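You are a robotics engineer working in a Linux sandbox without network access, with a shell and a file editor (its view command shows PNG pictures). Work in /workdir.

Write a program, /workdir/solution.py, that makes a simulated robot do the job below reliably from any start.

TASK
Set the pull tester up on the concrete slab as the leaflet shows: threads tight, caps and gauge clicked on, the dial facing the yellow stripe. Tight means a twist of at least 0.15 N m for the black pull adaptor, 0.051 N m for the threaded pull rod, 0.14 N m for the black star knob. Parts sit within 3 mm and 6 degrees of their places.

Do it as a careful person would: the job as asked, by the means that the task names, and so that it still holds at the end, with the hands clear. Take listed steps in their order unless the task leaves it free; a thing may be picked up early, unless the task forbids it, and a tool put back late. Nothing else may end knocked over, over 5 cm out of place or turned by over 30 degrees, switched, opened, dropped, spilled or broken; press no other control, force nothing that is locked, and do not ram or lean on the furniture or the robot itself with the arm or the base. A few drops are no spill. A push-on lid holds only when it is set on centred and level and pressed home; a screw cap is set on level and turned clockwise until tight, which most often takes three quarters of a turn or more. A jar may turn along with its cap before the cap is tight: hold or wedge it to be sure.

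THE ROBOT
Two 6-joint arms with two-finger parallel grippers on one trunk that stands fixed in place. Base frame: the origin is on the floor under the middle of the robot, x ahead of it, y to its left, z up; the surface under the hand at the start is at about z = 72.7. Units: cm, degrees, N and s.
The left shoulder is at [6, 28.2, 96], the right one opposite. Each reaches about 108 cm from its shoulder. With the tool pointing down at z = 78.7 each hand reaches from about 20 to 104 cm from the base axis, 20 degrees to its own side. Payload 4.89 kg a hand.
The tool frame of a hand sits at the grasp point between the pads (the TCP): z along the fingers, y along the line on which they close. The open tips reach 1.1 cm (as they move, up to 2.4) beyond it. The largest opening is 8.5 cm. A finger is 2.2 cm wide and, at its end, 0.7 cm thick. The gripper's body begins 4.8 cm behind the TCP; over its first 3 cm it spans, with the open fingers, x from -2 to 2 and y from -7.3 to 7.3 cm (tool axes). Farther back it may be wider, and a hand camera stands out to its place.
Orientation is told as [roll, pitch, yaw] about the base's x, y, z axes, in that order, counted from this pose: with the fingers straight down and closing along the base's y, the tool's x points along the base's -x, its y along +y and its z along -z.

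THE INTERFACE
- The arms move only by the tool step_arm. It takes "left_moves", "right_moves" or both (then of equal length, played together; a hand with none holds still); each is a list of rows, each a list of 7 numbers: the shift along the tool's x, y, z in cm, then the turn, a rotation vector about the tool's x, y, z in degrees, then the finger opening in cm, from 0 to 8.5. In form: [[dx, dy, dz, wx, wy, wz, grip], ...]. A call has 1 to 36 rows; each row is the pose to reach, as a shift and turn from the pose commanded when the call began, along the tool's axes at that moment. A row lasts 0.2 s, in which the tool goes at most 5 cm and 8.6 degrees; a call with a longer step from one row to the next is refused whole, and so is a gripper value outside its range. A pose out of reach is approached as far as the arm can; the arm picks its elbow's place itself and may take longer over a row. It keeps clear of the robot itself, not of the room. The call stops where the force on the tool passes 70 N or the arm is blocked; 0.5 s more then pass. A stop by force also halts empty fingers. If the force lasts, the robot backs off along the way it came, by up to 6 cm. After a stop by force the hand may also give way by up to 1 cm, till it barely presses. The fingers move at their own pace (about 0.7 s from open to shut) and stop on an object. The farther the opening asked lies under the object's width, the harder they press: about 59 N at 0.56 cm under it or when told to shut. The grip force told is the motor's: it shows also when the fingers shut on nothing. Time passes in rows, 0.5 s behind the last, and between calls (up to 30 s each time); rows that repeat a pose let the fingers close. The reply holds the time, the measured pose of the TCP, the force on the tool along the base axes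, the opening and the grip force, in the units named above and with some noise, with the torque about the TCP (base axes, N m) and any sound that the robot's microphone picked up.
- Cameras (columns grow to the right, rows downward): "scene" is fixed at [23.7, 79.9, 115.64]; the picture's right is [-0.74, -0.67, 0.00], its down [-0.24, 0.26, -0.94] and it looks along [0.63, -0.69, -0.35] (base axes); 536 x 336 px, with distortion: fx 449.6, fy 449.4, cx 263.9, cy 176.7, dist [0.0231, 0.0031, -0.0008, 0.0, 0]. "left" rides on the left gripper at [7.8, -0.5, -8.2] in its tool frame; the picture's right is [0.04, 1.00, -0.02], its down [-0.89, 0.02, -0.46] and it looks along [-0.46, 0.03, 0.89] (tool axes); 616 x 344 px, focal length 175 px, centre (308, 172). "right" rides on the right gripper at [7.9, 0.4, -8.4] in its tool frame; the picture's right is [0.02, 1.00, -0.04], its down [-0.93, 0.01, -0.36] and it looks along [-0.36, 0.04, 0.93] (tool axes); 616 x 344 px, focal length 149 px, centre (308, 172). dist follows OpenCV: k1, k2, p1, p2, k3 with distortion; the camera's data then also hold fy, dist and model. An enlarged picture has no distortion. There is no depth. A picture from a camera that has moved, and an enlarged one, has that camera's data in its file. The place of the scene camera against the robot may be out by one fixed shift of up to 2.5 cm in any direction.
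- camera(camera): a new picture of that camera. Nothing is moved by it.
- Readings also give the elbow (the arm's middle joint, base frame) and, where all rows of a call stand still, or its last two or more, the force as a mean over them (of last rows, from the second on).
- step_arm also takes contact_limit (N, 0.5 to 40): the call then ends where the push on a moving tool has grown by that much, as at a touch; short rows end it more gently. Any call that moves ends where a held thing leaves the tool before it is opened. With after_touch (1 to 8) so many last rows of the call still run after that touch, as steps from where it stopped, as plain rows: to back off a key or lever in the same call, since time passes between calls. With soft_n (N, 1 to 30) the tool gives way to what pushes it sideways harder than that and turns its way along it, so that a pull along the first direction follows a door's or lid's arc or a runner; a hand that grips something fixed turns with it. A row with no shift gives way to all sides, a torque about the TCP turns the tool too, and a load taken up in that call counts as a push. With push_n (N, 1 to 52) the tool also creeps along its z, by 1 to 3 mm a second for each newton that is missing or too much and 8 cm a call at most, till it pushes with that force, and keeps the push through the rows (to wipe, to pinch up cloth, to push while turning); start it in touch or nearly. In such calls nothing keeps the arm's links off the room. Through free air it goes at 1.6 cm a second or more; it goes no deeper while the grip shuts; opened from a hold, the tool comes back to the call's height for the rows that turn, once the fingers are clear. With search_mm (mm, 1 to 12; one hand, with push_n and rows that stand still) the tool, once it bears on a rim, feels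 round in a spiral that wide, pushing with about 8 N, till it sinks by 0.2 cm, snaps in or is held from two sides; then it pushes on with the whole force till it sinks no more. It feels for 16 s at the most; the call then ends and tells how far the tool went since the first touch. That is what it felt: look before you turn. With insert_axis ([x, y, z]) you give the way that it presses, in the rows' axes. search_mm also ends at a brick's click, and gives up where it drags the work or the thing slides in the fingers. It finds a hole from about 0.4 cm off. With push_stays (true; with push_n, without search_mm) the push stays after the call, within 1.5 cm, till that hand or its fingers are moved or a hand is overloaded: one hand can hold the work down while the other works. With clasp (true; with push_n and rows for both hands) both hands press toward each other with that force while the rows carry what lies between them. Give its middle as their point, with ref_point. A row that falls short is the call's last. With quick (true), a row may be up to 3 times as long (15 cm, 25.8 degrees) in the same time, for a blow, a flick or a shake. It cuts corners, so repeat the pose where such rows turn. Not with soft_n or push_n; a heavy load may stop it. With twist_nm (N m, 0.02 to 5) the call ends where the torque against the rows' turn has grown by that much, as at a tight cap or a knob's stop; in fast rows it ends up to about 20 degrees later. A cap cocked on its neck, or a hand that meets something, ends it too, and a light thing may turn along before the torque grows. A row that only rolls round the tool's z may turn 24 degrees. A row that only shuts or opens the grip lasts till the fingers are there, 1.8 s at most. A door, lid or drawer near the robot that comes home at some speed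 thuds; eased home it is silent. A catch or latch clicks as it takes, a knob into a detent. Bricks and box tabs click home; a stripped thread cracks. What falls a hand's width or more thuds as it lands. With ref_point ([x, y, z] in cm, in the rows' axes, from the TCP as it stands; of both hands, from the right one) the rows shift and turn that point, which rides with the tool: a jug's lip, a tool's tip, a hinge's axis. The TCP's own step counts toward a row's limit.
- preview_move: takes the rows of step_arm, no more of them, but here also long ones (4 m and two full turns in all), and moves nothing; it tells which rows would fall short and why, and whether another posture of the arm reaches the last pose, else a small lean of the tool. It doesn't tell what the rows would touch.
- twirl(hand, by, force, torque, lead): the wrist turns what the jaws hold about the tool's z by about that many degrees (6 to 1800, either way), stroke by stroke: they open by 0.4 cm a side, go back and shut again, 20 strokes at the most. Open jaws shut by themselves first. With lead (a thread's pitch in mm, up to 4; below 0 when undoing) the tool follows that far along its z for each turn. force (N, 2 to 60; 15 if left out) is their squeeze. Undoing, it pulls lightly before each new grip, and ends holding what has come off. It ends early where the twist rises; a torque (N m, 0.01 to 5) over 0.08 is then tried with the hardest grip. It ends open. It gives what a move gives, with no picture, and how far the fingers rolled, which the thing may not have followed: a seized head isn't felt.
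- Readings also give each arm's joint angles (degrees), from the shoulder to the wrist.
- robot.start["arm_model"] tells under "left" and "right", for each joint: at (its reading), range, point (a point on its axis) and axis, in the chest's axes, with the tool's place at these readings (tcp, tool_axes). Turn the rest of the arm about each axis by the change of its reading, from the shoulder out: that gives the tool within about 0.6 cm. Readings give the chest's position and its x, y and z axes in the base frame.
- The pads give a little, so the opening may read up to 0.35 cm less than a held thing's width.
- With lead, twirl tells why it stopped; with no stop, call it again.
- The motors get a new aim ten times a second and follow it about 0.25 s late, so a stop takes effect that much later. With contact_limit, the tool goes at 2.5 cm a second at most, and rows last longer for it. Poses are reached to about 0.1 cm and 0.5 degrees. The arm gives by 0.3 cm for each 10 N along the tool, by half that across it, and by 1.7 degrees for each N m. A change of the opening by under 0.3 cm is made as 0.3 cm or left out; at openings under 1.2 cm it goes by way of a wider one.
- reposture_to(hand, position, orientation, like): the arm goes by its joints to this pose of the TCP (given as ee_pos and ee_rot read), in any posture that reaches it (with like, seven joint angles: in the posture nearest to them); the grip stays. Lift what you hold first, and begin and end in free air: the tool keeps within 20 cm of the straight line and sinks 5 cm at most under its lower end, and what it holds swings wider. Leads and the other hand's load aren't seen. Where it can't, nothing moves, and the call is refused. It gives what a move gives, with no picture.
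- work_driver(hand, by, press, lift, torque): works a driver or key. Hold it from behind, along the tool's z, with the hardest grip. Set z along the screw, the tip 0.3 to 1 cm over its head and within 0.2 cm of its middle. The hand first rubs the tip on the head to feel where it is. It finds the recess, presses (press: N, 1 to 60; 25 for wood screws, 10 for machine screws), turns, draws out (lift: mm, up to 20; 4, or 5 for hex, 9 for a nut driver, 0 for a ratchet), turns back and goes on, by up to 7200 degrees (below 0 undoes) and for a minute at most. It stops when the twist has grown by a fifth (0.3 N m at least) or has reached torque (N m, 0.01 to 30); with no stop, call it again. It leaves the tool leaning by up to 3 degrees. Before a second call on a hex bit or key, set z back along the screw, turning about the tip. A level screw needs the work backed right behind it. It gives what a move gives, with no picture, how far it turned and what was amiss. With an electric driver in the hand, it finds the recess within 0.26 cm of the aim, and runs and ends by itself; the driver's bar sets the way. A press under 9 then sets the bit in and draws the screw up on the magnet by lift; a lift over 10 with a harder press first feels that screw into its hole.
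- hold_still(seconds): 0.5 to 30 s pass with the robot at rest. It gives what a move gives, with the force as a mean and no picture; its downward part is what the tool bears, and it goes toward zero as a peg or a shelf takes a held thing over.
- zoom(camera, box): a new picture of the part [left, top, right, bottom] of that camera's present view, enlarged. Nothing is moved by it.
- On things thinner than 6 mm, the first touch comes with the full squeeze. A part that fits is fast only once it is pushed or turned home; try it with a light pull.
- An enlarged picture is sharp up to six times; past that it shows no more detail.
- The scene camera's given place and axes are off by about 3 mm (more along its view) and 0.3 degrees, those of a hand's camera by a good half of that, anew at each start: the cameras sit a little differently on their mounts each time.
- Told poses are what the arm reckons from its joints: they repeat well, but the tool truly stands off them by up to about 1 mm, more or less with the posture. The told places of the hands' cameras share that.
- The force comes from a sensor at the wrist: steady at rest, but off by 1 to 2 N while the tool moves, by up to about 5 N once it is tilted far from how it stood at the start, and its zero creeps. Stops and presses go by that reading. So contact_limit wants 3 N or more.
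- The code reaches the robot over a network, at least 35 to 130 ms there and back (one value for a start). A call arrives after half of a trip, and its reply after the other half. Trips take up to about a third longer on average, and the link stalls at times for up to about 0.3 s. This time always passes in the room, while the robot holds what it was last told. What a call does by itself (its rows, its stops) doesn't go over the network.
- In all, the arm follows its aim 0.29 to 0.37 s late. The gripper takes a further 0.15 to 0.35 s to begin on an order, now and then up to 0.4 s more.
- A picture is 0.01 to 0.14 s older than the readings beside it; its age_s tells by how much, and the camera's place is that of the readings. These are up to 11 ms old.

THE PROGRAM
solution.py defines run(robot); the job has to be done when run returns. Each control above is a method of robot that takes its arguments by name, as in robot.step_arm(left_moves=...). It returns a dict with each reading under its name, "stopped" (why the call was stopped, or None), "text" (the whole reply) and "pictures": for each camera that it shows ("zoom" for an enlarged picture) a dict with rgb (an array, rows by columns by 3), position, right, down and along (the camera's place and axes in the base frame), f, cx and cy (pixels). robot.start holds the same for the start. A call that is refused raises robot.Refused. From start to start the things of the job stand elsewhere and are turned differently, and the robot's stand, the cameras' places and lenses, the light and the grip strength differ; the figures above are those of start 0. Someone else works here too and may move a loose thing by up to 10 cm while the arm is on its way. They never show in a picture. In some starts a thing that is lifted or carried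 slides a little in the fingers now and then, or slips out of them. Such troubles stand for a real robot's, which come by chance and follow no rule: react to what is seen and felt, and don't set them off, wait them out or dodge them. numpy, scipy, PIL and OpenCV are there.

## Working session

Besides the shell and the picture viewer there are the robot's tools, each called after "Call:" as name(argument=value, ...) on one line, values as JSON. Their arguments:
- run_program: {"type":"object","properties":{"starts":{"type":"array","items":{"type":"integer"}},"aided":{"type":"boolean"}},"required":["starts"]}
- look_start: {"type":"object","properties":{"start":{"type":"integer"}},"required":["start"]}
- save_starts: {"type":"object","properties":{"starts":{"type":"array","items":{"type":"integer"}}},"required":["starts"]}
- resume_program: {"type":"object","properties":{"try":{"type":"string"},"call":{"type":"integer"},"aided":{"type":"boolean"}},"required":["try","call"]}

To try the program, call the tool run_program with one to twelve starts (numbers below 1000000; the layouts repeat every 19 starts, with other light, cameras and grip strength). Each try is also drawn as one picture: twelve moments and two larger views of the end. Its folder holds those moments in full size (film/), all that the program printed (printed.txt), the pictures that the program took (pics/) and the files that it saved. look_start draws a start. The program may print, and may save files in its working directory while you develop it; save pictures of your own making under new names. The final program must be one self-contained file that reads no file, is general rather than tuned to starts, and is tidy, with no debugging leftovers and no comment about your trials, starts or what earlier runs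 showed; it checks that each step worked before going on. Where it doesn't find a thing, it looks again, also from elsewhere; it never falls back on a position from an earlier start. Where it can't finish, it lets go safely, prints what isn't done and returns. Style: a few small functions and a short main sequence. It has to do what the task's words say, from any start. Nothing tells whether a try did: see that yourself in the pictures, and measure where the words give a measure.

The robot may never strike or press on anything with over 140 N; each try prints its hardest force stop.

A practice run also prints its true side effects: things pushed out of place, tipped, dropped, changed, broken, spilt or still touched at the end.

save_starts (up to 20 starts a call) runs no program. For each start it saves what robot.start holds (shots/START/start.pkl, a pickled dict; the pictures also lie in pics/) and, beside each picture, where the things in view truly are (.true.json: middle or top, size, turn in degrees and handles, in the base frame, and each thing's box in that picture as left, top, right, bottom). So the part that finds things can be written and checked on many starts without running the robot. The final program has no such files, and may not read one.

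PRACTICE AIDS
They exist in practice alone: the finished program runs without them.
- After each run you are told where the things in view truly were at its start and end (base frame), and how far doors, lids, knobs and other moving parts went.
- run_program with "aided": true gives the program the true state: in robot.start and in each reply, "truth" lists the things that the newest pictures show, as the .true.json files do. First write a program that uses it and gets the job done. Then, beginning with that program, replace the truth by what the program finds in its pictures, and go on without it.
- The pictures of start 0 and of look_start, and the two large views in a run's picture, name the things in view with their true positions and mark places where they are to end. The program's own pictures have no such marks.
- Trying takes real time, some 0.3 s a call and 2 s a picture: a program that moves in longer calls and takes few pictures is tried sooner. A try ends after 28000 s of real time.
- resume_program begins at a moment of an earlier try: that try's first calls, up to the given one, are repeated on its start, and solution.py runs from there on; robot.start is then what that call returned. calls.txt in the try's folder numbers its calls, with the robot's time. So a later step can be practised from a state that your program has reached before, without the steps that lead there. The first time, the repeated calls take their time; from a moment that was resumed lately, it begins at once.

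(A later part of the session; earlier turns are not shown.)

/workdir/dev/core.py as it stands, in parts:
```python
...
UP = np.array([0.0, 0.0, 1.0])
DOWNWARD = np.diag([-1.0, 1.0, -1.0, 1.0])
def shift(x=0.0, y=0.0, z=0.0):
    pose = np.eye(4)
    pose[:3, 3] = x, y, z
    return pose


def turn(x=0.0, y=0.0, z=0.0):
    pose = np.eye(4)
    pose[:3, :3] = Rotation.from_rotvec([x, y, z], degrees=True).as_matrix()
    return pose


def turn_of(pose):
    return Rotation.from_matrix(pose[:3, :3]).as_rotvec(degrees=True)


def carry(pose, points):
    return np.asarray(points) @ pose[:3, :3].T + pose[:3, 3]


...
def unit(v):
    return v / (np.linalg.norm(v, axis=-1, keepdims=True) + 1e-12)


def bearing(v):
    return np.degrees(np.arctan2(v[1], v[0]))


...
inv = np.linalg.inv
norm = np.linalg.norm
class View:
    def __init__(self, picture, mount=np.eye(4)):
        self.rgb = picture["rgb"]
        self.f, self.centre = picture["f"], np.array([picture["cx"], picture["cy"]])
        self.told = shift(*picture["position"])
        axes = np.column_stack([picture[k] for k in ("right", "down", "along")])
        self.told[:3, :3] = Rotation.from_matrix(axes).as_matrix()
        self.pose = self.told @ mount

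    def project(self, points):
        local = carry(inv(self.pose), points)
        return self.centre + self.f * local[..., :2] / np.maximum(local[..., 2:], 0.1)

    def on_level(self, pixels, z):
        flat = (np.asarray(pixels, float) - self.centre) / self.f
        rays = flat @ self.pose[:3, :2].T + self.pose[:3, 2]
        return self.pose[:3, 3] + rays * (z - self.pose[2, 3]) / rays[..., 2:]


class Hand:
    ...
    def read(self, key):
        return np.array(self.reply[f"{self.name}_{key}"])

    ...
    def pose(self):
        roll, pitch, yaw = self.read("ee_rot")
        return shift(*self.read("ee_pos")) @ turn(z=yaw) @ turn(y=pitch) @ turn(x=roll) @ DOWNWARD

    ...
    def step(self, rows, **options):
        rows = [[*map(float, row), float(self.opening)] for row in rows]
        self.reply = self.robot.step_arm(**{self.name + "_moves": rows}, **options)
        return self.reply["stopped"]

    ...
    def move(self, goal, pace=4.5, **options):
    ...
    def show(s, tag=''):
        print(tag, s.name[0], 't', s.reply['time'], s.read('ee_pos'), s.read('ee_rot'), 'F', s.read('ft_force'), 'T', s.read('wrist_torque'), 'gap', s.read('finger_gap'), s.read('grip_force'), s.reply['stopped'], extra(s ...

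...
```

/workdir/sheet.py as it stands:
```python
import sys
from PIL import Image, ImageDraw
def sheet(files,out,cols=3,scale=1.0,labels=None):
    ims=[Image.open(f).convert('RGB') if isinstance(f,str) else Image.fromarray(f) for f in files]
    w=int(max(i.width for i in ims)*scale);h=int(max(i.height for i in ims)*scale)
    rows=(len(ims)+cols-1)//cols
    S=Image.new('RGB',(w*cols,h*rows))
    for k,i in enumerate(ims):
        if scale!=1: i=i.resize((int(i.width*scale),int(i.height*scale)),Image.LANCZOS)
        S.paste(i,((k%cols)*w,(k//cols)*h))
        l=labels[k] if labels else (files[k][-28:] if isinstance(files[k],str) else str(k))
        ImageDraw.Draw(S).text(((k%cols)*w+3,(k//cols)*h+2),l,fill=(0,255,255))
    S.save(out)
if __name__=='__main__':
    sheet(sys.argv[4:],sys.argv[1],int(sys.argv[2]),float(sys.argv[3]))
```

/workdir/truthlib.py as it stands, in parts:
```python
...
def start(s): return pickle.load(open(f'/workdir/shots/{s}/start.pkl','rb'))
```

View /workdir/v1.jpg

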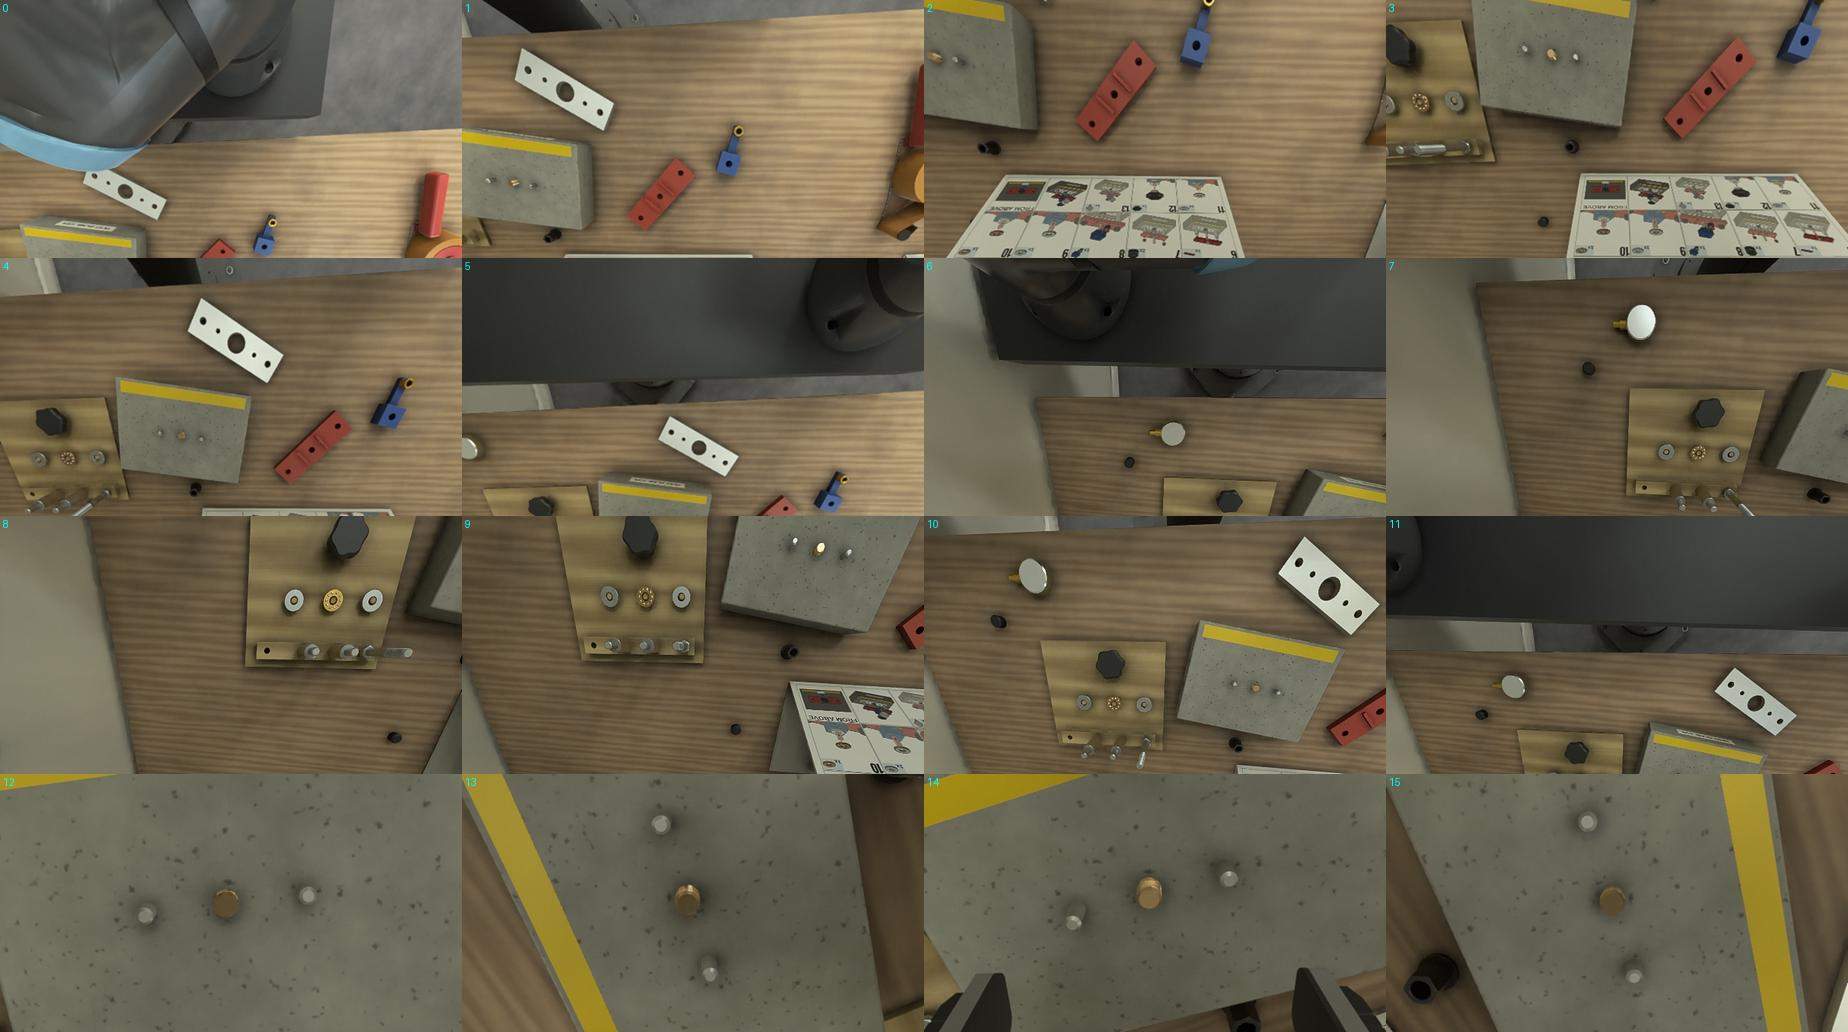

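```bash
cd /workdir; cat > dev/vis.py <<'E'


def level_grid(centre, half, z, per_cm):
    xs, ys = (np.arange(-h, h, 1 / per_cm) + c for c, h in zip(centre, np.broadcast_to(half, 2)))
    return np.stack(np.broadcast_arrays(xs[:, None], ys[None], z), -1)


def sample(image, pixels):
    pixels = np.float32(pixels)
    return cv2.remap(image, pixels[..., 0], pixels[..., 1], cv2.INTER_LINEAR, borderMode=cv2.BORDER_REPLICATE)


def blur(image, sigma):
    return cv2.GaussianBlur(np.float32(image), (0, 0), sigma)


def speckles(view, grid):
    grey = np.log(sample(view.rgb, view.project(grid)).mean(-1) + 8)
    return np.uint8(np.clip(128 + 700 * (blur(grey, 1.2) - blur(grey, 5)), 0, 255))


def match_speckles(views, centre):
    grid = level_grid(centre, 7, centre[2], 30)
    first, *others = [speckles(view, grid) for view in views]
    spots = cv2.goodFeaturesToTrack(first, 300, 0.01, 8, blockSize=7)[:, 0]
    matches = []
    for view, other in zip(views[1:], others):
        slip = cv2.phaseCorrelate(np.float32(first), np.float32(other))[0]
        found, ok, _ = cv2.calcOpticalFlowPyrLK(first, other, spots, np.float32(spots + slip), maxLevel=1,
                                                flags=cv2.OPTFLOW_USE_INITIAL_FLOW)
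        a, b = (grid[0, 0] + np.c_[p[:, ::-1] / 30, np.zeros(len(p))][ok[:, 0] > 0] for p in (spots, found))
        matches.append((view, views[0].project(a), view.project(b)))
    return matches


def solve_mount(views, centre, free_z=False):
    def misfit(x):
        for view in views:
            view.pose = view.told @ shift(*x[:3]) @ turn(*x[3:6])
        z = centre[2] + x[6]
        gaps = [(views[0].on_level(a, z) - view.on_level(b, z))[:, :2] for view, a, b in matches]
        return np.r_[np.concatenate(gaps).ravel(), x[:6] * 0.01, x[6]*(0.001 if free_z else 1)]
    x = np.zeros(7)
    for spread in (0.05, 0.01):
        matches = match_speckles(views, centre+UP*x[6])
        x = optimize.least_squares(misfit, x, loss="cauchy", f_scale=spread).x
        gaps = misfit(x)
    return x, np.mean(abs(gaps) < 0.02), np.median(abs(gaps))
E
cat > t1.py <<'E'
exec(open('dev/core.py').read()+open('dev/vis.py').read())
import pickle,time
from sheet import sheet
ims=[]
for s in (2,0,11):
    D=pickle.load(open(f'runs/007_start{s}/data.pkl','rb'))
    sl=[t for t in D['truth'] if 'slab' in t['name']][0]
    c=np.array(sl['centre']); c[2]=sl['foot_top_z'][1]
    for h in ('left','right'):
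        V=[View(p) for p in D['cal'][h]]
        t=time.time();x,g,m=solve_mount(V,c);print(s,h,np.round(x,3),g,m,time.time()-t)
        k=sl['size'][0]/24
        for dz in (0,1.6*k):
            G=level_grid(c,5,c[2]+dz,30)
            ims.append(np.uint8(np.mean([sample(v.rgb,v.project(G)) for v in V],0)))
sheet(ims,'v1.jpg',6,1)
E
python3 t1.py
```

```text
2 left [ 1.609e+00  5.260e-01 -4.430e-01  7.580e-01 -4.831e+00  4.574e+00
 -1.000e-03] 0.09193899782135076 0.2086764212808463 0.3395352363586426
2 right [-0.834  0.415  0.627  1.002  3.544 -3.372  0.   ] 0.06454352441613588 0.2106926557995763 0.2862720489501953
0 left [ 3.530e-01  2.950e-01  4.910e-01  9.330e-01 -1.049e+00  1.449e+00
 -1.000e-03] 0.08861822763544729 0.1635455201885776 0.2999248504638672
0 right [ 4.000e-03 -1.472e+00  4.035e+00 -2.070e-01 -1.240e-01  9.920e-01
 -5.924e+00] 0.38502319416832337 0.1061359291829973 0.24479413032531738
11 left [ 0.373  0.104  0.323  0.378 -1.008  0.927  0.   ] 0.08215818516247701 0.15708054947342376 0.2260439395904541
11 right [-0.996  0.804  1.212  2.434  3.449 -3.65  -0.   ] 0.06736429038587312 0.2519130287216367 0.2639148235321045
```

View /workdir/v1.jpg

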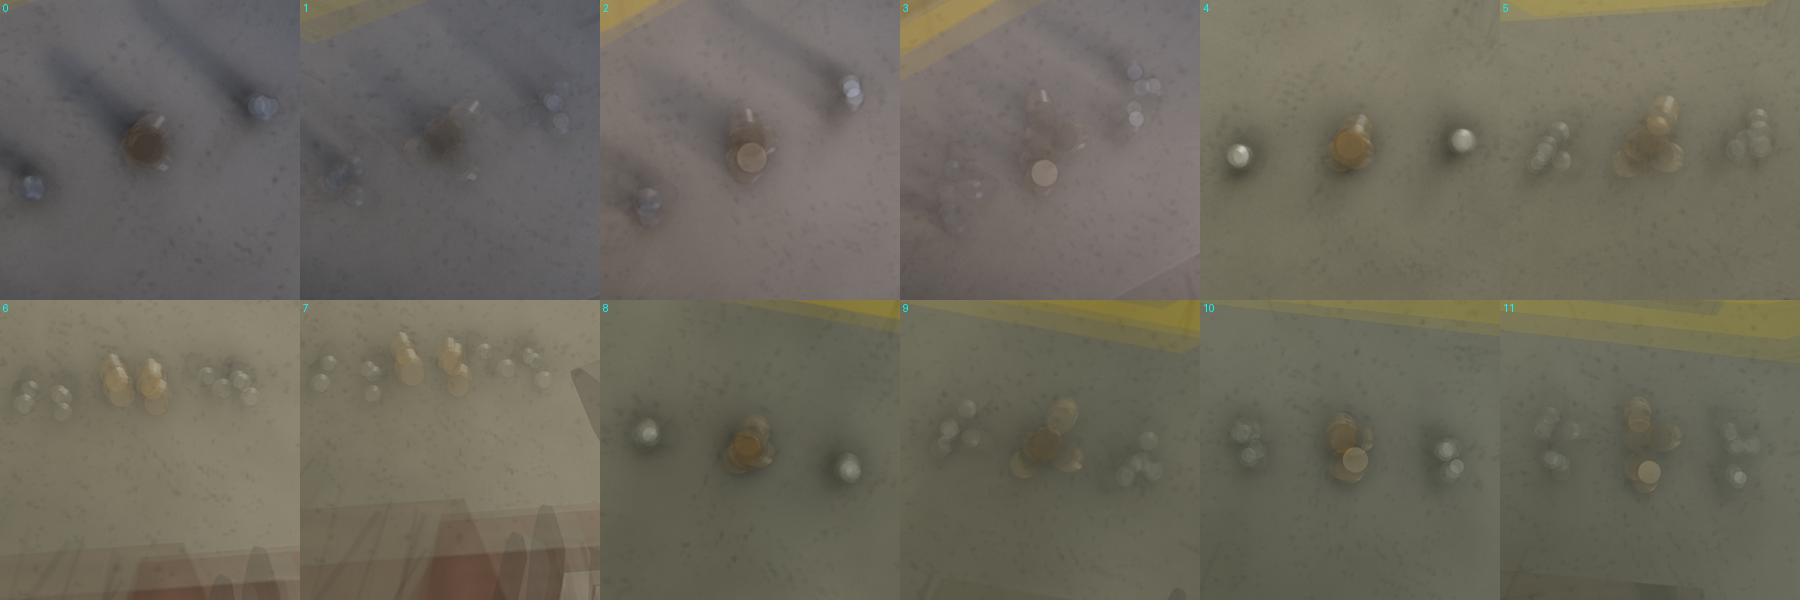

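```bash
cd /workdir; sed -i "s/c\[2\]=sl\['foot_top_z'\]\[1\]/c[2]=sl['foot_top_z'][0]+sl['size'][0]\/4/; s/^import pickle,time/import pickle,time; np.set_printoptions(suppress=True,linewidth=150)/" t1.py; python3 t1.py
```

```text
2 left [ 1.219  0.341 -0.176  0.661 -3.684  3.807 -0.   ] 0.1465700894759267 0.14394457908433367 0.2968790531158447
2 right [ 0.138  0.173 -0.01   0.045  0.062 -0.098  0.002] 0.5183157894736842 0.01837725040030591 0.27872800827026367
0 left [ 0.166 -0.011 -0.062  0.059 -0.154  0.016  0.002] 0.47846089502300293 0.022682451125106695 0.3521559238433838
0 right [ 0.04  -1.297  3.439 -0.305 -0.077  0.136 -3.641] 0.7252525252525253 0.008781666399130472 0.20532536506652832
11 left [-0.654 -0.747  0.329 -1.59   2.394 -3.762 -0.   ] 0.17469492614001284 0.09820588344241443 0.27193188667297363
11 right [ 0.175  0.156  0.251  0.057 -0.148  0.407 -0.   ] 0.7023886378308586 0.008536973770382872 0.3009791374206543
```

View /workdir/v1.jpg

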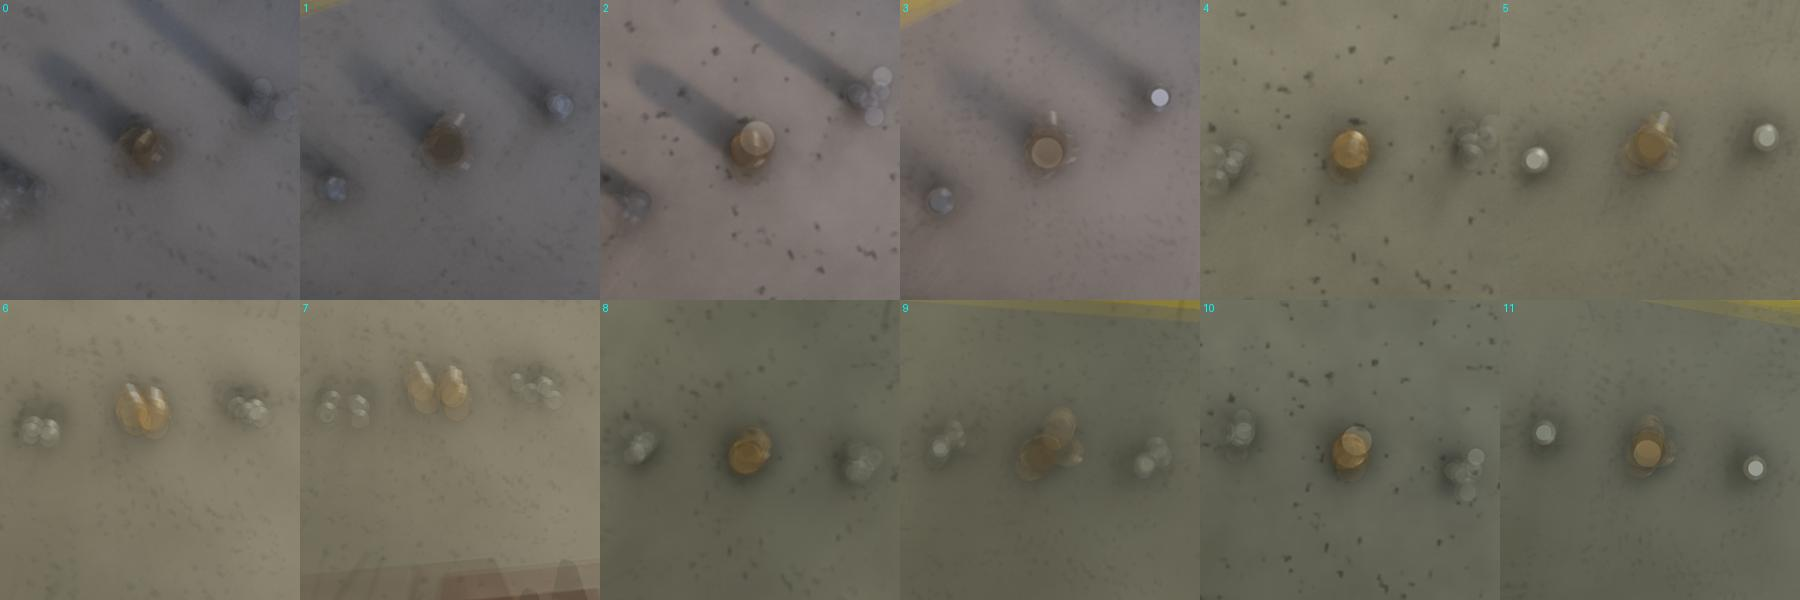

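```bash
cd /workdir; cat > dev/vis.py <<'E'


def level_grid(centre, half, z, per_cm):
    xs, ys = (np.arange(-h, h, 1 / per_cm) + c for c, h in zip(centre, np.broadcast_to(half, 2)))
    return np.stack(np.broadcast_arrays(xs[:, None], ys[None], z), -1)


def sample(image, pixels):
    pixels = np.float32(pixels)
    return cv2.remap(image, pixels[..., 0], pixels[..., 1], cv2.INTER_LINEAR)


def blur(image, sigma):
    return cv2.GaussianBlur(np.float32(image), (0, 0), sigma)


def speckles(view, grid):
    grey = np.log(sample(view.rgb, view.project(grid)).mean(-1) + 8)
    spots = blur(grey, 1.2) - blur(grey, 4)
    plain = ndimage.maximum_filter(blur(abs(spots), 5), 9) < 0.05
    return np.clip(spots, -0.1, 0.1) * plain


def match_speckles(views, centre):
    grid = level_grid(centre, 8, centre[2], 30)
    maps = [speckles(view, grid) for view in views]
    matches = []
    for a in range(len(views)):
        pairs = []
        for i, j in 30 + 30 * np.array(list(np.ndindex(13, 13))):
            patch = maps[a][i:i + 45, j:j + 45]
            if np.mean(patch == 0) < 0.1:
                score = cv2.matchTemplate(maps[a - 1][i - 30:i + 75, j - 30:j + 75], patch, cv2.TM_CCOEFF_NORMED)
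                if score.max() > 0.65:
                    slip = np.array(ndimage.center_of_mass(np.maximum(score - 0.8 * score.max(), 0))) - 30
                    pairs.append([grid[i + 22, j + 22], grid[i + 22, j + 22] + np.r_[slip / 30, 0]])
        pairs = np.reshape(pairs, (-1, 2, 3))
        matches.append((views[a], views[a].project(pairs[:, 0]), views[a - 1], views[a - 1].project(pairs[:, 1])))
    return matches


def solve_mount(views, centre):
    def misfit(x):
        for view in views:
            view.pose = view.told @ shift(*x[:3]) @ turn(*x[3:6])
        gaps = [(u.on_level(a, centre[2]) - v.on_level(b, centre[2]))[:, :2] for u, a, v, b in matches]
        return np.r_[np.concatenate(gaps).ravel(), x * 0.03]
    x = np.zeros(6)
    for spread in (0.05, 0.01):
        matches = match_speckles(views, centre)
        x = optimize.least_squares(misfit, x, loss="cauchy", f_scale=spread).x
        gaps = misfit(x)
    return x, [len(m[1]) for m in matches], (np.mean(abs(gaps) < 0.02), np.median(abs(gaps)))
E
python3 t1.py
```

```text
2 left [ 0.25  -0.053 -0.453 -0.065  0.36  -0.376] [55, 49, 42, 47, 61] (np.float64(0.9552529182879378), np.float64(0.004679395123960539)) 0.40585923194885254
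2 right [ 0.153  0.176  0.023  0.076  0.004 -0.01 ] [60, 62, 61, 64, 77] (np.float64(0.8929663608562691), np.float64(0.007277774433049444)) 0.40897679328918457
0 left [ 0.165 -0.003 -0.044  0.088 -0.163  0.101] [46, 38, 47, 42, 62] (np.float64(0.9117647058823529), np.float64(0.00676480021192738)) 0.43369102478027344
0 right [ 0.181  0.09   0.105 -0.113 -0.036 -0.74 ] [107, 91, 99, 101, 92] (np.float64(0.8032454361054767), np.float64(0.008174871341822154)) 0.464785099029541
11 left [ 0.131  0.018 -0.146  0.284  0.194 -0.084] [86, 80, 85, 85, 95] (np.float64(0.7407834101382489), np.float64(0.010901301258246843)) 0.4814302921295166
11 right [ 0.172  0.137  0.212 -0.013 -0.148  0.426] [76, 77, 80, 81, 91] (np.float64(0.9240196078431373), np.float64(0.0067300570958543915)) 0.42597055435180664
```

View /workdir/v1.jpg

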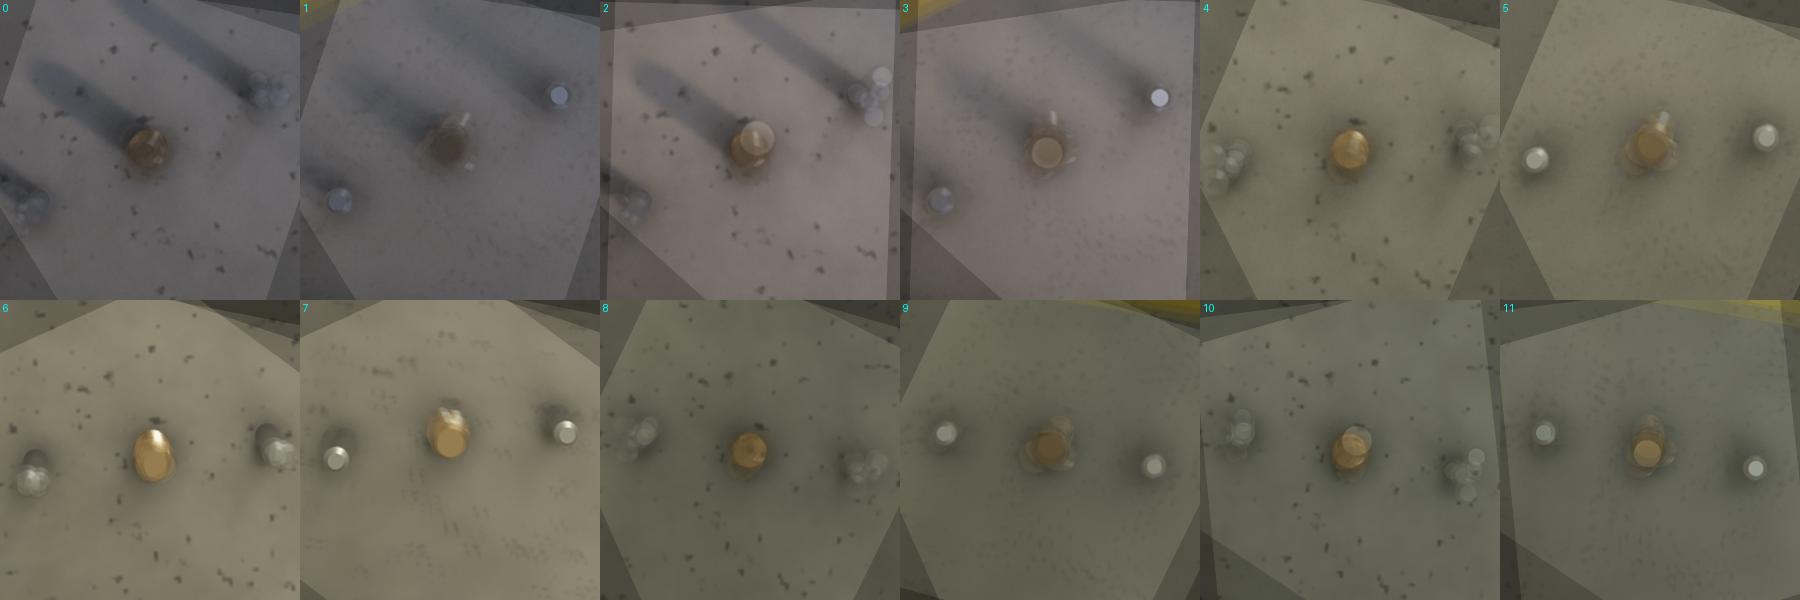

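```bash
cd /workdir; cat > devlib.py <<'E'
import json,pickle,time,glob,sys
import numpy as np
from PIL import Image
from sheet import sheet
np.set_printoptions(suppress=True,linewidth=170,precision=3)
def pic(path):
    d=json.load(open(path+'.json')); d={k:np.array(v) if isinstance(v,list) else v for k,v in d.items()}
    d['rgb']=np.array(Image.open(path+'.png').convert('RGB')); return d
E
cat > t2.py <<'E'
exec(open('dev/core.py').read()+open('dev/vis.py').read())
from devlib import *
M={'l':shift(0.25,-0.053,-0.453)@turn(-0.065,0.36,-0.376),'r':shift(0.153,0.176,0.023)@turn(0.076,0.004,-0.01)}
S=1.075
def rect(v,F,xr,yr,k):
    xs=np.arange(xr[0],xr[1],1/k);ys=np.arange(yr[1],yr[0],-1/k)
    P=np.stack(np.broadcast_arrays(xs[None],ys[:,None],0.),-1)*S
    im=np.uint8(np.clip(sample(v.rgb,v.project(carry(F,P)))*1.3,0,255))
    o=im.copy()
    for x in range(int(np.ceil(xr[0])),int(xr[1])+1):
        u=int(round((x-xr[0])*k)); cv2.line(o,(u,0),(u,len(ys)),(0,255,0),1); cv2.putText(o,str(x),(u+2,len(ys)-4),0,0.4,(255,255,0))
    for y in range(int(np.ceil(yr[0])),int(yr[1])+1):
        u=int(round((yr[1]-y)*k)); cv2.line(o,(0,u),(len(xs),u),(0,255,0),1); cv2.putText(o,str(y),(2,u-2),0,0.4,(255,255,0))
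    return cv2.addWeighted(im,0.5,o,0.5,0)
V=lambda n,h:View(pic(f'runs/006_start2/pics/{n:03d}_zoom'),M[h])
def side(v,p): return shift(*p)@turn(z=bearing(np.array(p)-v.pose[:3,3])-90)@turn(x=90)
if __name__=='__main__':
    a=[rect(V(50,'l'),shift(52.1,45.7,73+1.2*S)@turn(z=-109),(-9,9),(-3,3),50),
    rect(V(47,'l'),shift(67.7,37.9,73+1.7*S)@turn(z=71),(-9,9),(-3,3),50),
    rect(V(44,'l'),shift(77,28.5,73+2.8*S)@turn(z=50+90)@shift(2.6*S),(-8,3),(-2.2,2.2),70),
    rect(V(19,'r'),shift(69.9,-40.1,73+1.1*S)@turn(z=29)@shift(-1.15*S),(-3,6),(-2.2,2.2),70),
    np.hstack([rect(V(31,'r'),shift(54.3,-40.2,73+3.2*S)@turn(z=-145),(-3,3),(-3,3),50),
    rect(V(41,'l'),shift(85.4,18.5,73+3.2*S)@turn(z=22),(-1.5,1.5),(-1.5,1.5),100),
    rect(V(10,'r'),shift(65.7,-19,75.35)@turn(z=0),(-2,2),(-2,2),75)]),
    np.hstack([rect(V(11,'r'),shift(65.9,-12,75.4)@turn(z=0),(-2,2),(-2,2),75),rect(V(57,'l'),shift(67.4,10.8,73+7.6*S)@turn(z=-65),(-5,1),(-1.5,1.5),100)])]
    sheet(a,'v1.jpg',2,1)
    a=[rect(V(n,'r'),side(V(n,'r'),p),(-2.5,2.5),(0,14.5),60) for n,p in((3,[74.2,-23.5,73]),(7,[74.2,-23.5,73]),(8,[74.2,-23.5,73]),(9,[74.3,-17.6,73]),(34,[54.3,-40.2,73]))]
    sheet(a,'v2.jpg',5,1)
E
python3 t2.py
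```

```text
(no output)
```

View /workdir/v1.jpg

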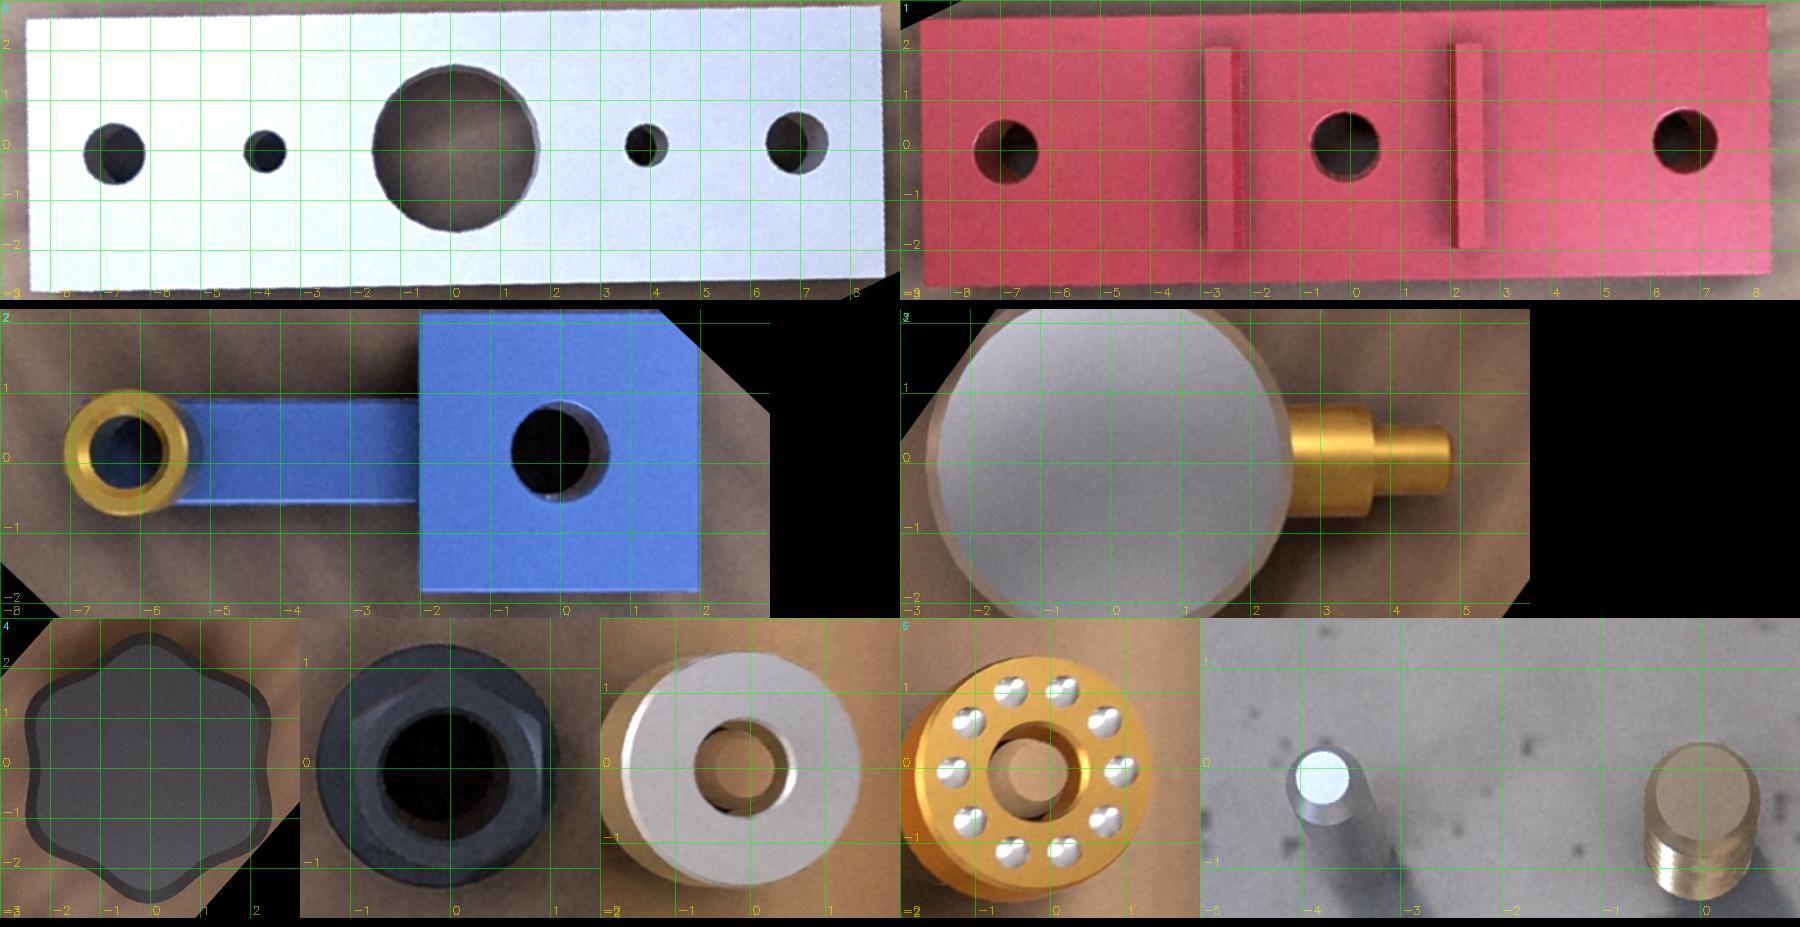

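View /workdir/v2.jpg

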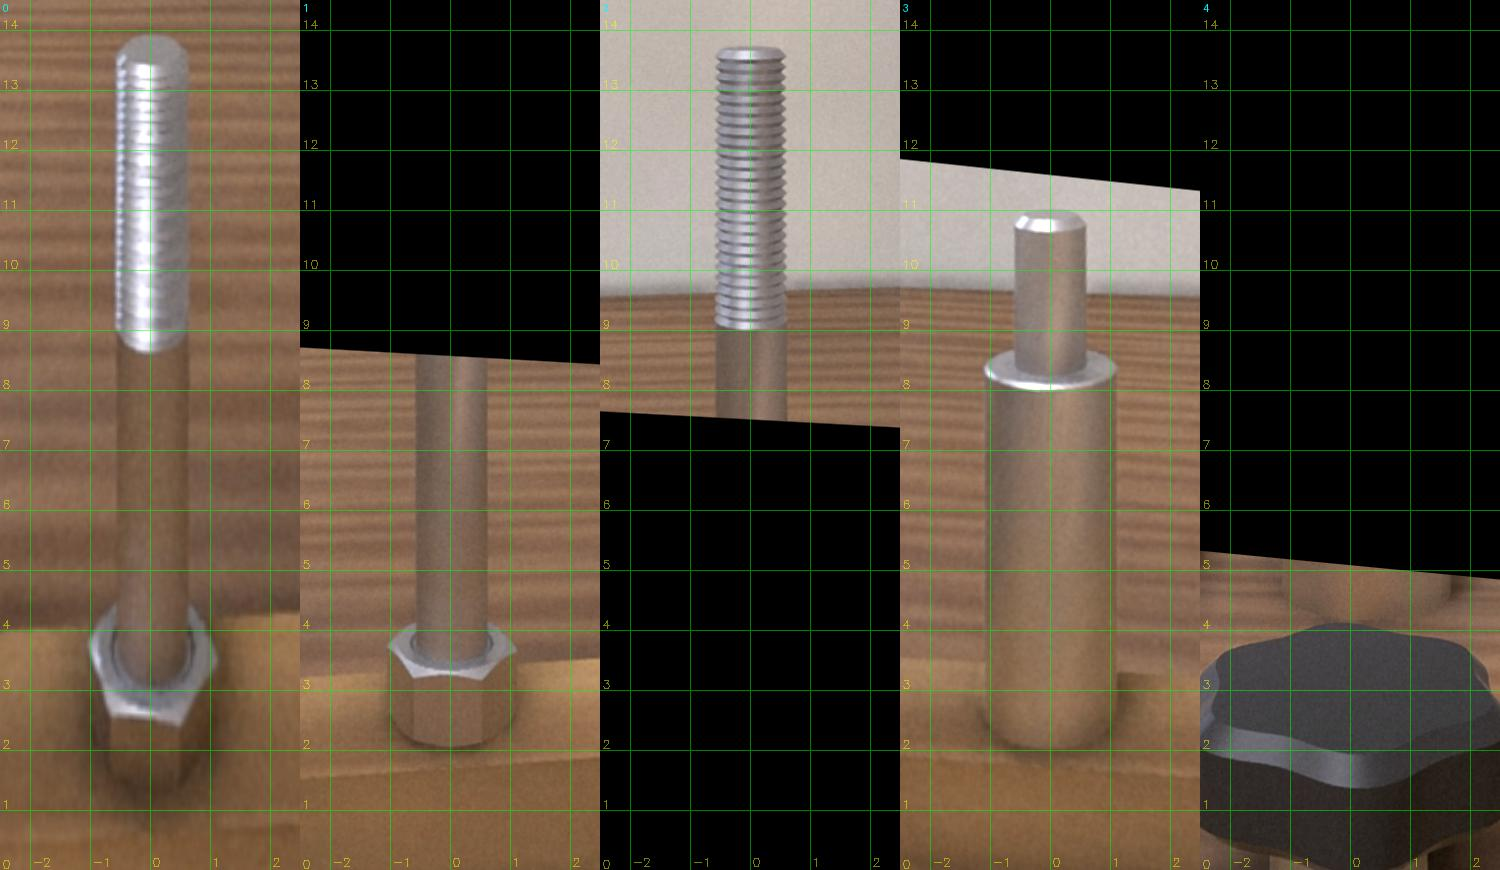

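```bash
cd /workdir; cat >> dev/vis.py <<'E'


def polyline(corners, z, spacing=0.2):
    """Points along a line through the corners, each paired with a second point just ahead of it."""
    corners = np.c_[corners, np.full(len(corners), z)]
    pairs = []
    for a, b in zip(corners, corners[1:]):
        count = max(1, int(norm(b - a) / spacing))
        for point in np.linspace(a, b, 2 * count + 1)[1::2]:
            pairs.append([point, point + 0.01 * unit(b - a)])
    return np.array(pairs)


def ring(radius, z, x=0.0, y=0.0, lobes=0.0):
    angles = np.linspace(0, 2 * np.pi, 12 * int(2 + 2 * radius), endpoint=False)[:, None] + [0, 0.01]
    radii = radius + lobes * np.cos(6 * angles)
    return np.stack([x + radii * np.cos(angles), y + radii * np.sin(angles), z + 0 * angles], -1)


def oblong(half_x, half_y, z, y=0.0):
    return polyline(np.array([(1, 1), (-1, 1), (-1, -1), (1, -1), (1, 1)]) * (half_x, half_y) + (0, y), z, 0.3)


def slopes(rgb, sigma=0.9):
    smooth = np.log(blur(rgb, sigma) + 15)
    return [cv2.Sobel(smooth, cv2.CV_32F, *order, scale=1 / 8) for order in ((1, 0), (0, 1))]


def nudge(x):
    return shift(*x[:3]) @ turn(*x[3:6]) @ np.diag([1 + x[6]] * 3 + [1])


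def edge_offsets(view, pairs, spread):
    pixels = view.project(pairs)
    normal = unit(pixels[:, 1] - pixels[:, 0])[:, ::-1] * (1, -1)
    per_cm = view.f / norm(pairs[:, 0].mean(0) - view.pose[:3, 3])
    width = max(spread * per_cm, 0.9)
    steps = np.arange(-3 * width, 3 * width, 0.25)
    probes = pixels[:, :1] + normal[:, None] * steps[:, None]
    du, dv = (sample(slope, probes) for slope in view.slopes)
    nu, nv = normal.T[..., None, None]
    strength = np.maximum(norm(du * nu + dv * nv, axis=-1) - norm(du * nv - dv * nu, axis=-1), 0)
    strength = ndimage.gaussian_filter1d(strength, 2)
    peaks = strength * (strength == ndimage.maximum_filter1d(strength, 5))
    votes = peaks ** 2 / (peaks ** 2 + 0.04 ** 2) * np.exp(-0.5 * (steps / width) ** 2)
    return normal, votes @ steps / (votes.sum(1) + 1e-6), votes.max(1), width


def fit(views, outline, pose, freedom, reach=0.25):
    x, freedom = np.zeros(7), np.array(freedom, float)
    for spread in np.geomspace(reach, 0.012, 14):
        rows, wanted, support = [np.eye(7)], [-x], []
        for view in views:
            placed = [carry(pose @ nudge((x + d) * freedom), outline) for d in np.eye(8, 7, -1) * 0.01]
            normal, offset, weight, width = edge_offsets(view, placed[0], spread)
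            pixels = view.project(np.array(placed)[:, :, 0])
            gain = np.sqrt(weight) / width
            rows.append((((pixels[1:] - pixels[0]) * normal).sum(-1) * 100 * gain).T)
            wanted.append(offset * gain)
            support.append(weight.mean())
        x += np.linalg.lstsq(np.vstack(rows), np.concatenate(wanted), rcond=None)[0]
    return pose @ nudge(x * freedom), np.mean(support)
E
python3 - <<'E'
import re
s=open('/workdir/dev/core.py').read()
s=s.replace("        self.pose = self.told @ mount\n","        self.pose = self.told @ mount\n        self.slopes = slopes(self.rgb)\n")
open('/workdir/dev/core.py','w').write(s)
E
cat >> devlib.py <<'E'
import cv2
def overlay(v,P,crop=None,gain=1.0,size=300):
    uv=v.project(P); 
    if crop is None:
        im=np.uint8(np.clip(v.rgb*gain,0,255)); q=uv
    else:
        c=(uv.min(0)+uv.max(0))/2; h=np.ptp(uv,axis=0).max()*crop/2+4; k=size/2/h
        A=np.array([[k,0,size/2-k*c[0]],[0,k,size/2-k*c[1]]]); im=cv2.warpAffine(np.uint8(np.clip(v.rgb*gain,0,255)),A,(size,size),flags=cv2.INTER_CUBIC); q=uv*k+A[:,2]
    im=np.ascontiguousarray(im)
    for u in q:
        if abs(u).max()<5000: cv2.circle(im,(int(round(u[0]*8)),int(round(u[1]*8))),6,(0,255,0),-1,cv2.LINE_AA,3)
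    return im
E
cat > t3.py <<'E'
exec(open('t2.py').read().split("if __name__")[0])
O=dict(plate=np.vstack([oblong(8.5,2.7,1.2),ring(1.68,1.2)]+[ring(r,1.2,x*k) for r,x in((.43,3.8),(.63,6.8)) for k in(1,-1)]),
bridge=np.vstack([oblong(8.5,2.7,1.6),ring(.7,1.6),ring(.65,1.6,6.8),ring(.65,1.6,-6.8)]),
cell=np.vstack([oblong(2,2,2.8),ring(.71,2.8),ring(.9,2.8,y=-6.2),ring(.53,2.7,y=-6.2)]),
knob=np.vstack([ring(2.35,3.2,lobes=.13),ring(2.6,2.9,lobes=.15)]),
adaptor=np.vstack([ring(1.35,.4),ring(.65,3.2)]),
washer=np.vstack([ring(1.55,.5),ring(.68,.5)]),
slab=np.vstack([ring(.27,1.6,3.8),ring(.27,1.6,-3.8),ring(.48,1.3)]))
ims=[]
for n,v,F in (('plate',V(50,'l'),shift(52.1,45.7,73)@turn(z=-109)),('bridge',V(47,'l'),shift(67.7,37.9,73)@turn(z=71)),('cell',V(44,'l'),shift(77,28.5,73)@turn(z=50)@shift(y=2.6*S)),
 ('knob',V(31,'r'),shift(54.3,-40.2,73)@turn(z=-145+30)),('adaptor',V(41,'l'),shift(85.4,18.5,73)),('washer',V(10,'r'),shift(65.7,-19,74.83)),('slab',V(57,'l'),shift(67.4,10.8,73+6*S)@turn(z=-65))):
    for d in((0,0),(.3,.2),(-.3,.3)):
        t=time.time();P,q=fit([v],O[n]*S,shift(*d)@F,[.5,.5,0,0,0,5,0.02]); print(n,P[:3,3],round(bearing(P[:3,0]),2),round(norm(P[:3,0]),4),round(q,2),round(time.time()-t,2))
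    ims.append(overlay(v,carry(P,O[n][:,0]*S),1.2,size=400))
sheet(ims,'v1.jpg',4,1)
E
python3 t3.py
cat dev/core.py dev/vis.py > solution.py; cat >> solution.py <<'E'
import sys
def run(robot):
    so=sys.stdout; sys.stdout=open('log.txt','w')
    try: go(robot)
    finally: sys.stdout.close(); sys.stdout=so
def go(robot):
    np.set_printoptions(suppress=True,linewidth=170,precision=2)
    L,R=Hand(robot,'left'),Hand(robot,'right')
    sl=[t for t in robot.start['truth'] if 'slab' in t['name']][0]
    c=np.array(sl['centre']); c[2]=sl['foot_top_z'][0]+sl['size'][0]/4
    rng=np.random.default_rng(0)
    def err(t):
        e=inv(g)@L.pose; print('  ',t,L.reply['time'],e[:3,3],turn_of(e))
    for k in range(5):
        g=shift(*(c+[*rng.uniform(-5,5,2),10]))@turn(z=rng.uniform(-60,60))@DOWNWARD
        L.move(g); err('fast')
        L.reply=robot.hold_still(seconds=1); err('hold')
        for i in range(3):
            e=inv(L.pose)@g; L.step([[*(e[:3,3]*.6),*(turn_of(e)*.6)]]); err('half')
        for i in range(2):
            L.step([[0,0,.1*j,0,0,0] for j in range(1,6)]); g=g@shift(z=.5); err('down slow')
        L.step([[0,0,1,0,0,0]],contact_limit=4); g=g@shift(z=1); err('down cl')
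    F=shift(*c)@turn(z=sl['yaw']+90)
    for op in (0,2.2,5.4,8.5):
        L.opening=op; L.move(F@shift(4,0,4)@DOWNWARD); L.step([[0]*6]);L.show('above')
        L.step([[0,0,.15*j,0,0,0] for j in range(1,25)],contact_limit=3); L.show('touch'); print(L.pose[2,3]-c[2])
        L.reply=robot.hold_still(seconds=1); L.show()
        L.step([[0,0,-1,0,0,0]]); L.show()
    L.opening=0; L.move(F@shift(4,0,6)@DOWNWARD); L.step([[0]*6])
    L.step([[0,0,4.5,0,0,0]],contact_limit=3); L.show('fast touch')
    L.step([[0]*6]*5,push_n=20); L.show('push20')
    L.step([[0]*6]*2); L.show('after')
    L.step([[0,0,-3,0,0,0]]); L.show()
E
```

```text
plate [52.093 45.579 73.   ] -108.07 1.0065 0.76 0.04
plate [52.093 45.579 73.   ] -108.07 1.0065 0.76 0.03
plate [52.093 45.579 73.   ] -108.07 1.0065 0.76 0.03
bridge [67.602 37.821 73.   ] 71.89 1.002 0.84 0.05
bridge [67.602 37.821 73.   ] 71.89 1.002 0.84 0.03
bridge [67.602 37.821 73.   ] 71.89 1.002 0.84 0.03
cell [74.759 30.16  73.   ] 50.03 1.0007 0.79 0.07
cell [74.94  30.364 73.   ] 51.33 1.0058 0.27 0.05
cell [74.759 30.16  73.   ] 50.04 1.0007 0.78 0.03
knob [ 54.363 -40.187  73.   ] -114.35 0.9913 0.48 0.04
knob [ 54.363 -40.186  73.   ] -114.34 0.9913 0.48 0.03
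knob [ 54.363 -40.186  73.   ] -114.35 0.9913 0.48 0.03
adaptor [85.389 18.394 73.   ] 0.09 0.9966 0.75 0.02
adaptor [85.668 18.604 73.   ] -0.18 0.9618 0.25 0.02
adaptor [85.174 18.583 73.   ] -0.11 0.9776 0.23 0.01
washer [ 65.613 -19.001  74.83 ] -0.02 0.9967 0.69 0.02
washer [ 65.614 -19.001  74.83 ] -0.01 0.9968 0.69 0.02
washer [ 65.614 -19.001  74.83 ] -0.02 0.9967 0.69 0.02
slab [67.362 10.737 79.45 ] -64.41 1.0043 0.64 0.02
slab [67.362 10.737 79.45 ] -64.41 1.0042 0.64 0.02
slab [67.362 10.737 79.45 ] -64.41 1.0043 0.64 0.02
```

Call:
run_program(starts=[2], aided=true)

```text
start 2: the program ran to its end; ended at 101 s after 66 calls; force stops 1, the hardest at 70 N; side effects: none; picture: runs/008_start2/film.png
truly, at the start (base frame, cm): tester foot plate middle [52.1, 45.7, 73.6], turned -109.0 degrees; red tester bridge middle [67.7, 37.9, 74.1], turned 71.0 degrees; blue load cell middle [77.0, 28.5, 74.5], turned 50.0 degrees; tester leg middle [74.5, -11.7, 79.8], turned 67.0 degrees; bearing washer middle [65.7, -19.0, 75.1], turned 104.0 degrees; tester leg middle [74.3, -17.6, 79.8], turned 172.0 degrees; bearing washer middle [65.5, -26.0, 75.1], turned 89.0 degrees; brass ball cage middle [65.9, -12.0, 75.1], turned -108.0 degrees; black pull adaptor middle [85.4, 18.5, 74.7], turned 22.0 degrees; threaded pull rod middle [74.2, -23.5, 81.3], turned 48.0 degrees; black star knob middle [54.3, -40.2, 74.7], turned -145.0 degrees; load gauge middle [69.9, -40.1, 74.2], turned -61.0 degrees; black leg cap middle [47.6, -24.5, 73.9], turned 123.0 degrees; black leg cap middle [57.2, -16.5, 74.9], turned -173.0 degrees; tester parts board middle [65.1, -21.1, 74.4], turned -92.0 degrees; concrete test slab middle [67.4, 10.8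, 77.1], turned -65.0 degrees
truly, at the end (base frame, cm): tester foot plate middle [52.1, 45.7, 73.6], turned -109.0 degrees; red tester bridge middle [67.7, 37.9, 74.1], turned 71.0 degrees; blue load cell middle [77.0, 28.5, 74.5], turned 50.0 degrees; tester leg middle [74.5, -11.7, 79.8], turned 67.0 degrees; bearing washer middle [65.7, -19.0, 75.1], turned 104.0 degrees; tester leg middle [74.3, -17.6, 79.8], turned 172.0 degrees; bearing washer middle [65.5, -26.0, 75.1], turned 89.0 degrees; brass ball cage middle [65.9, -12.0, 75.1], turned -108.0 degrees; black pull adaptor middle [85.4, 18.5, 74.7], turned 22.0 degrees; threaded pull rod middle [74.2, -23.5, 81.3], turned 48.0 degrees; black star knob middle [54.3, -40.2, 74.7], turned -145.0 degrees; load gauge middle [69.9, -40.1, 74.2], turned -61.0 degrees; black leg cap middle [47.6, -24.5, 73.9], turned 123.0 degrees; black leg cap middle [57.2, -16.5, 74.9], turned -173.0 degrees; concrete test slab middle [67.4, 10.8, 77.1], turned -65.0 degrees; pull tester leaflet middle [99.8, 26.4, 85.4], turned -89.0 degrees
```

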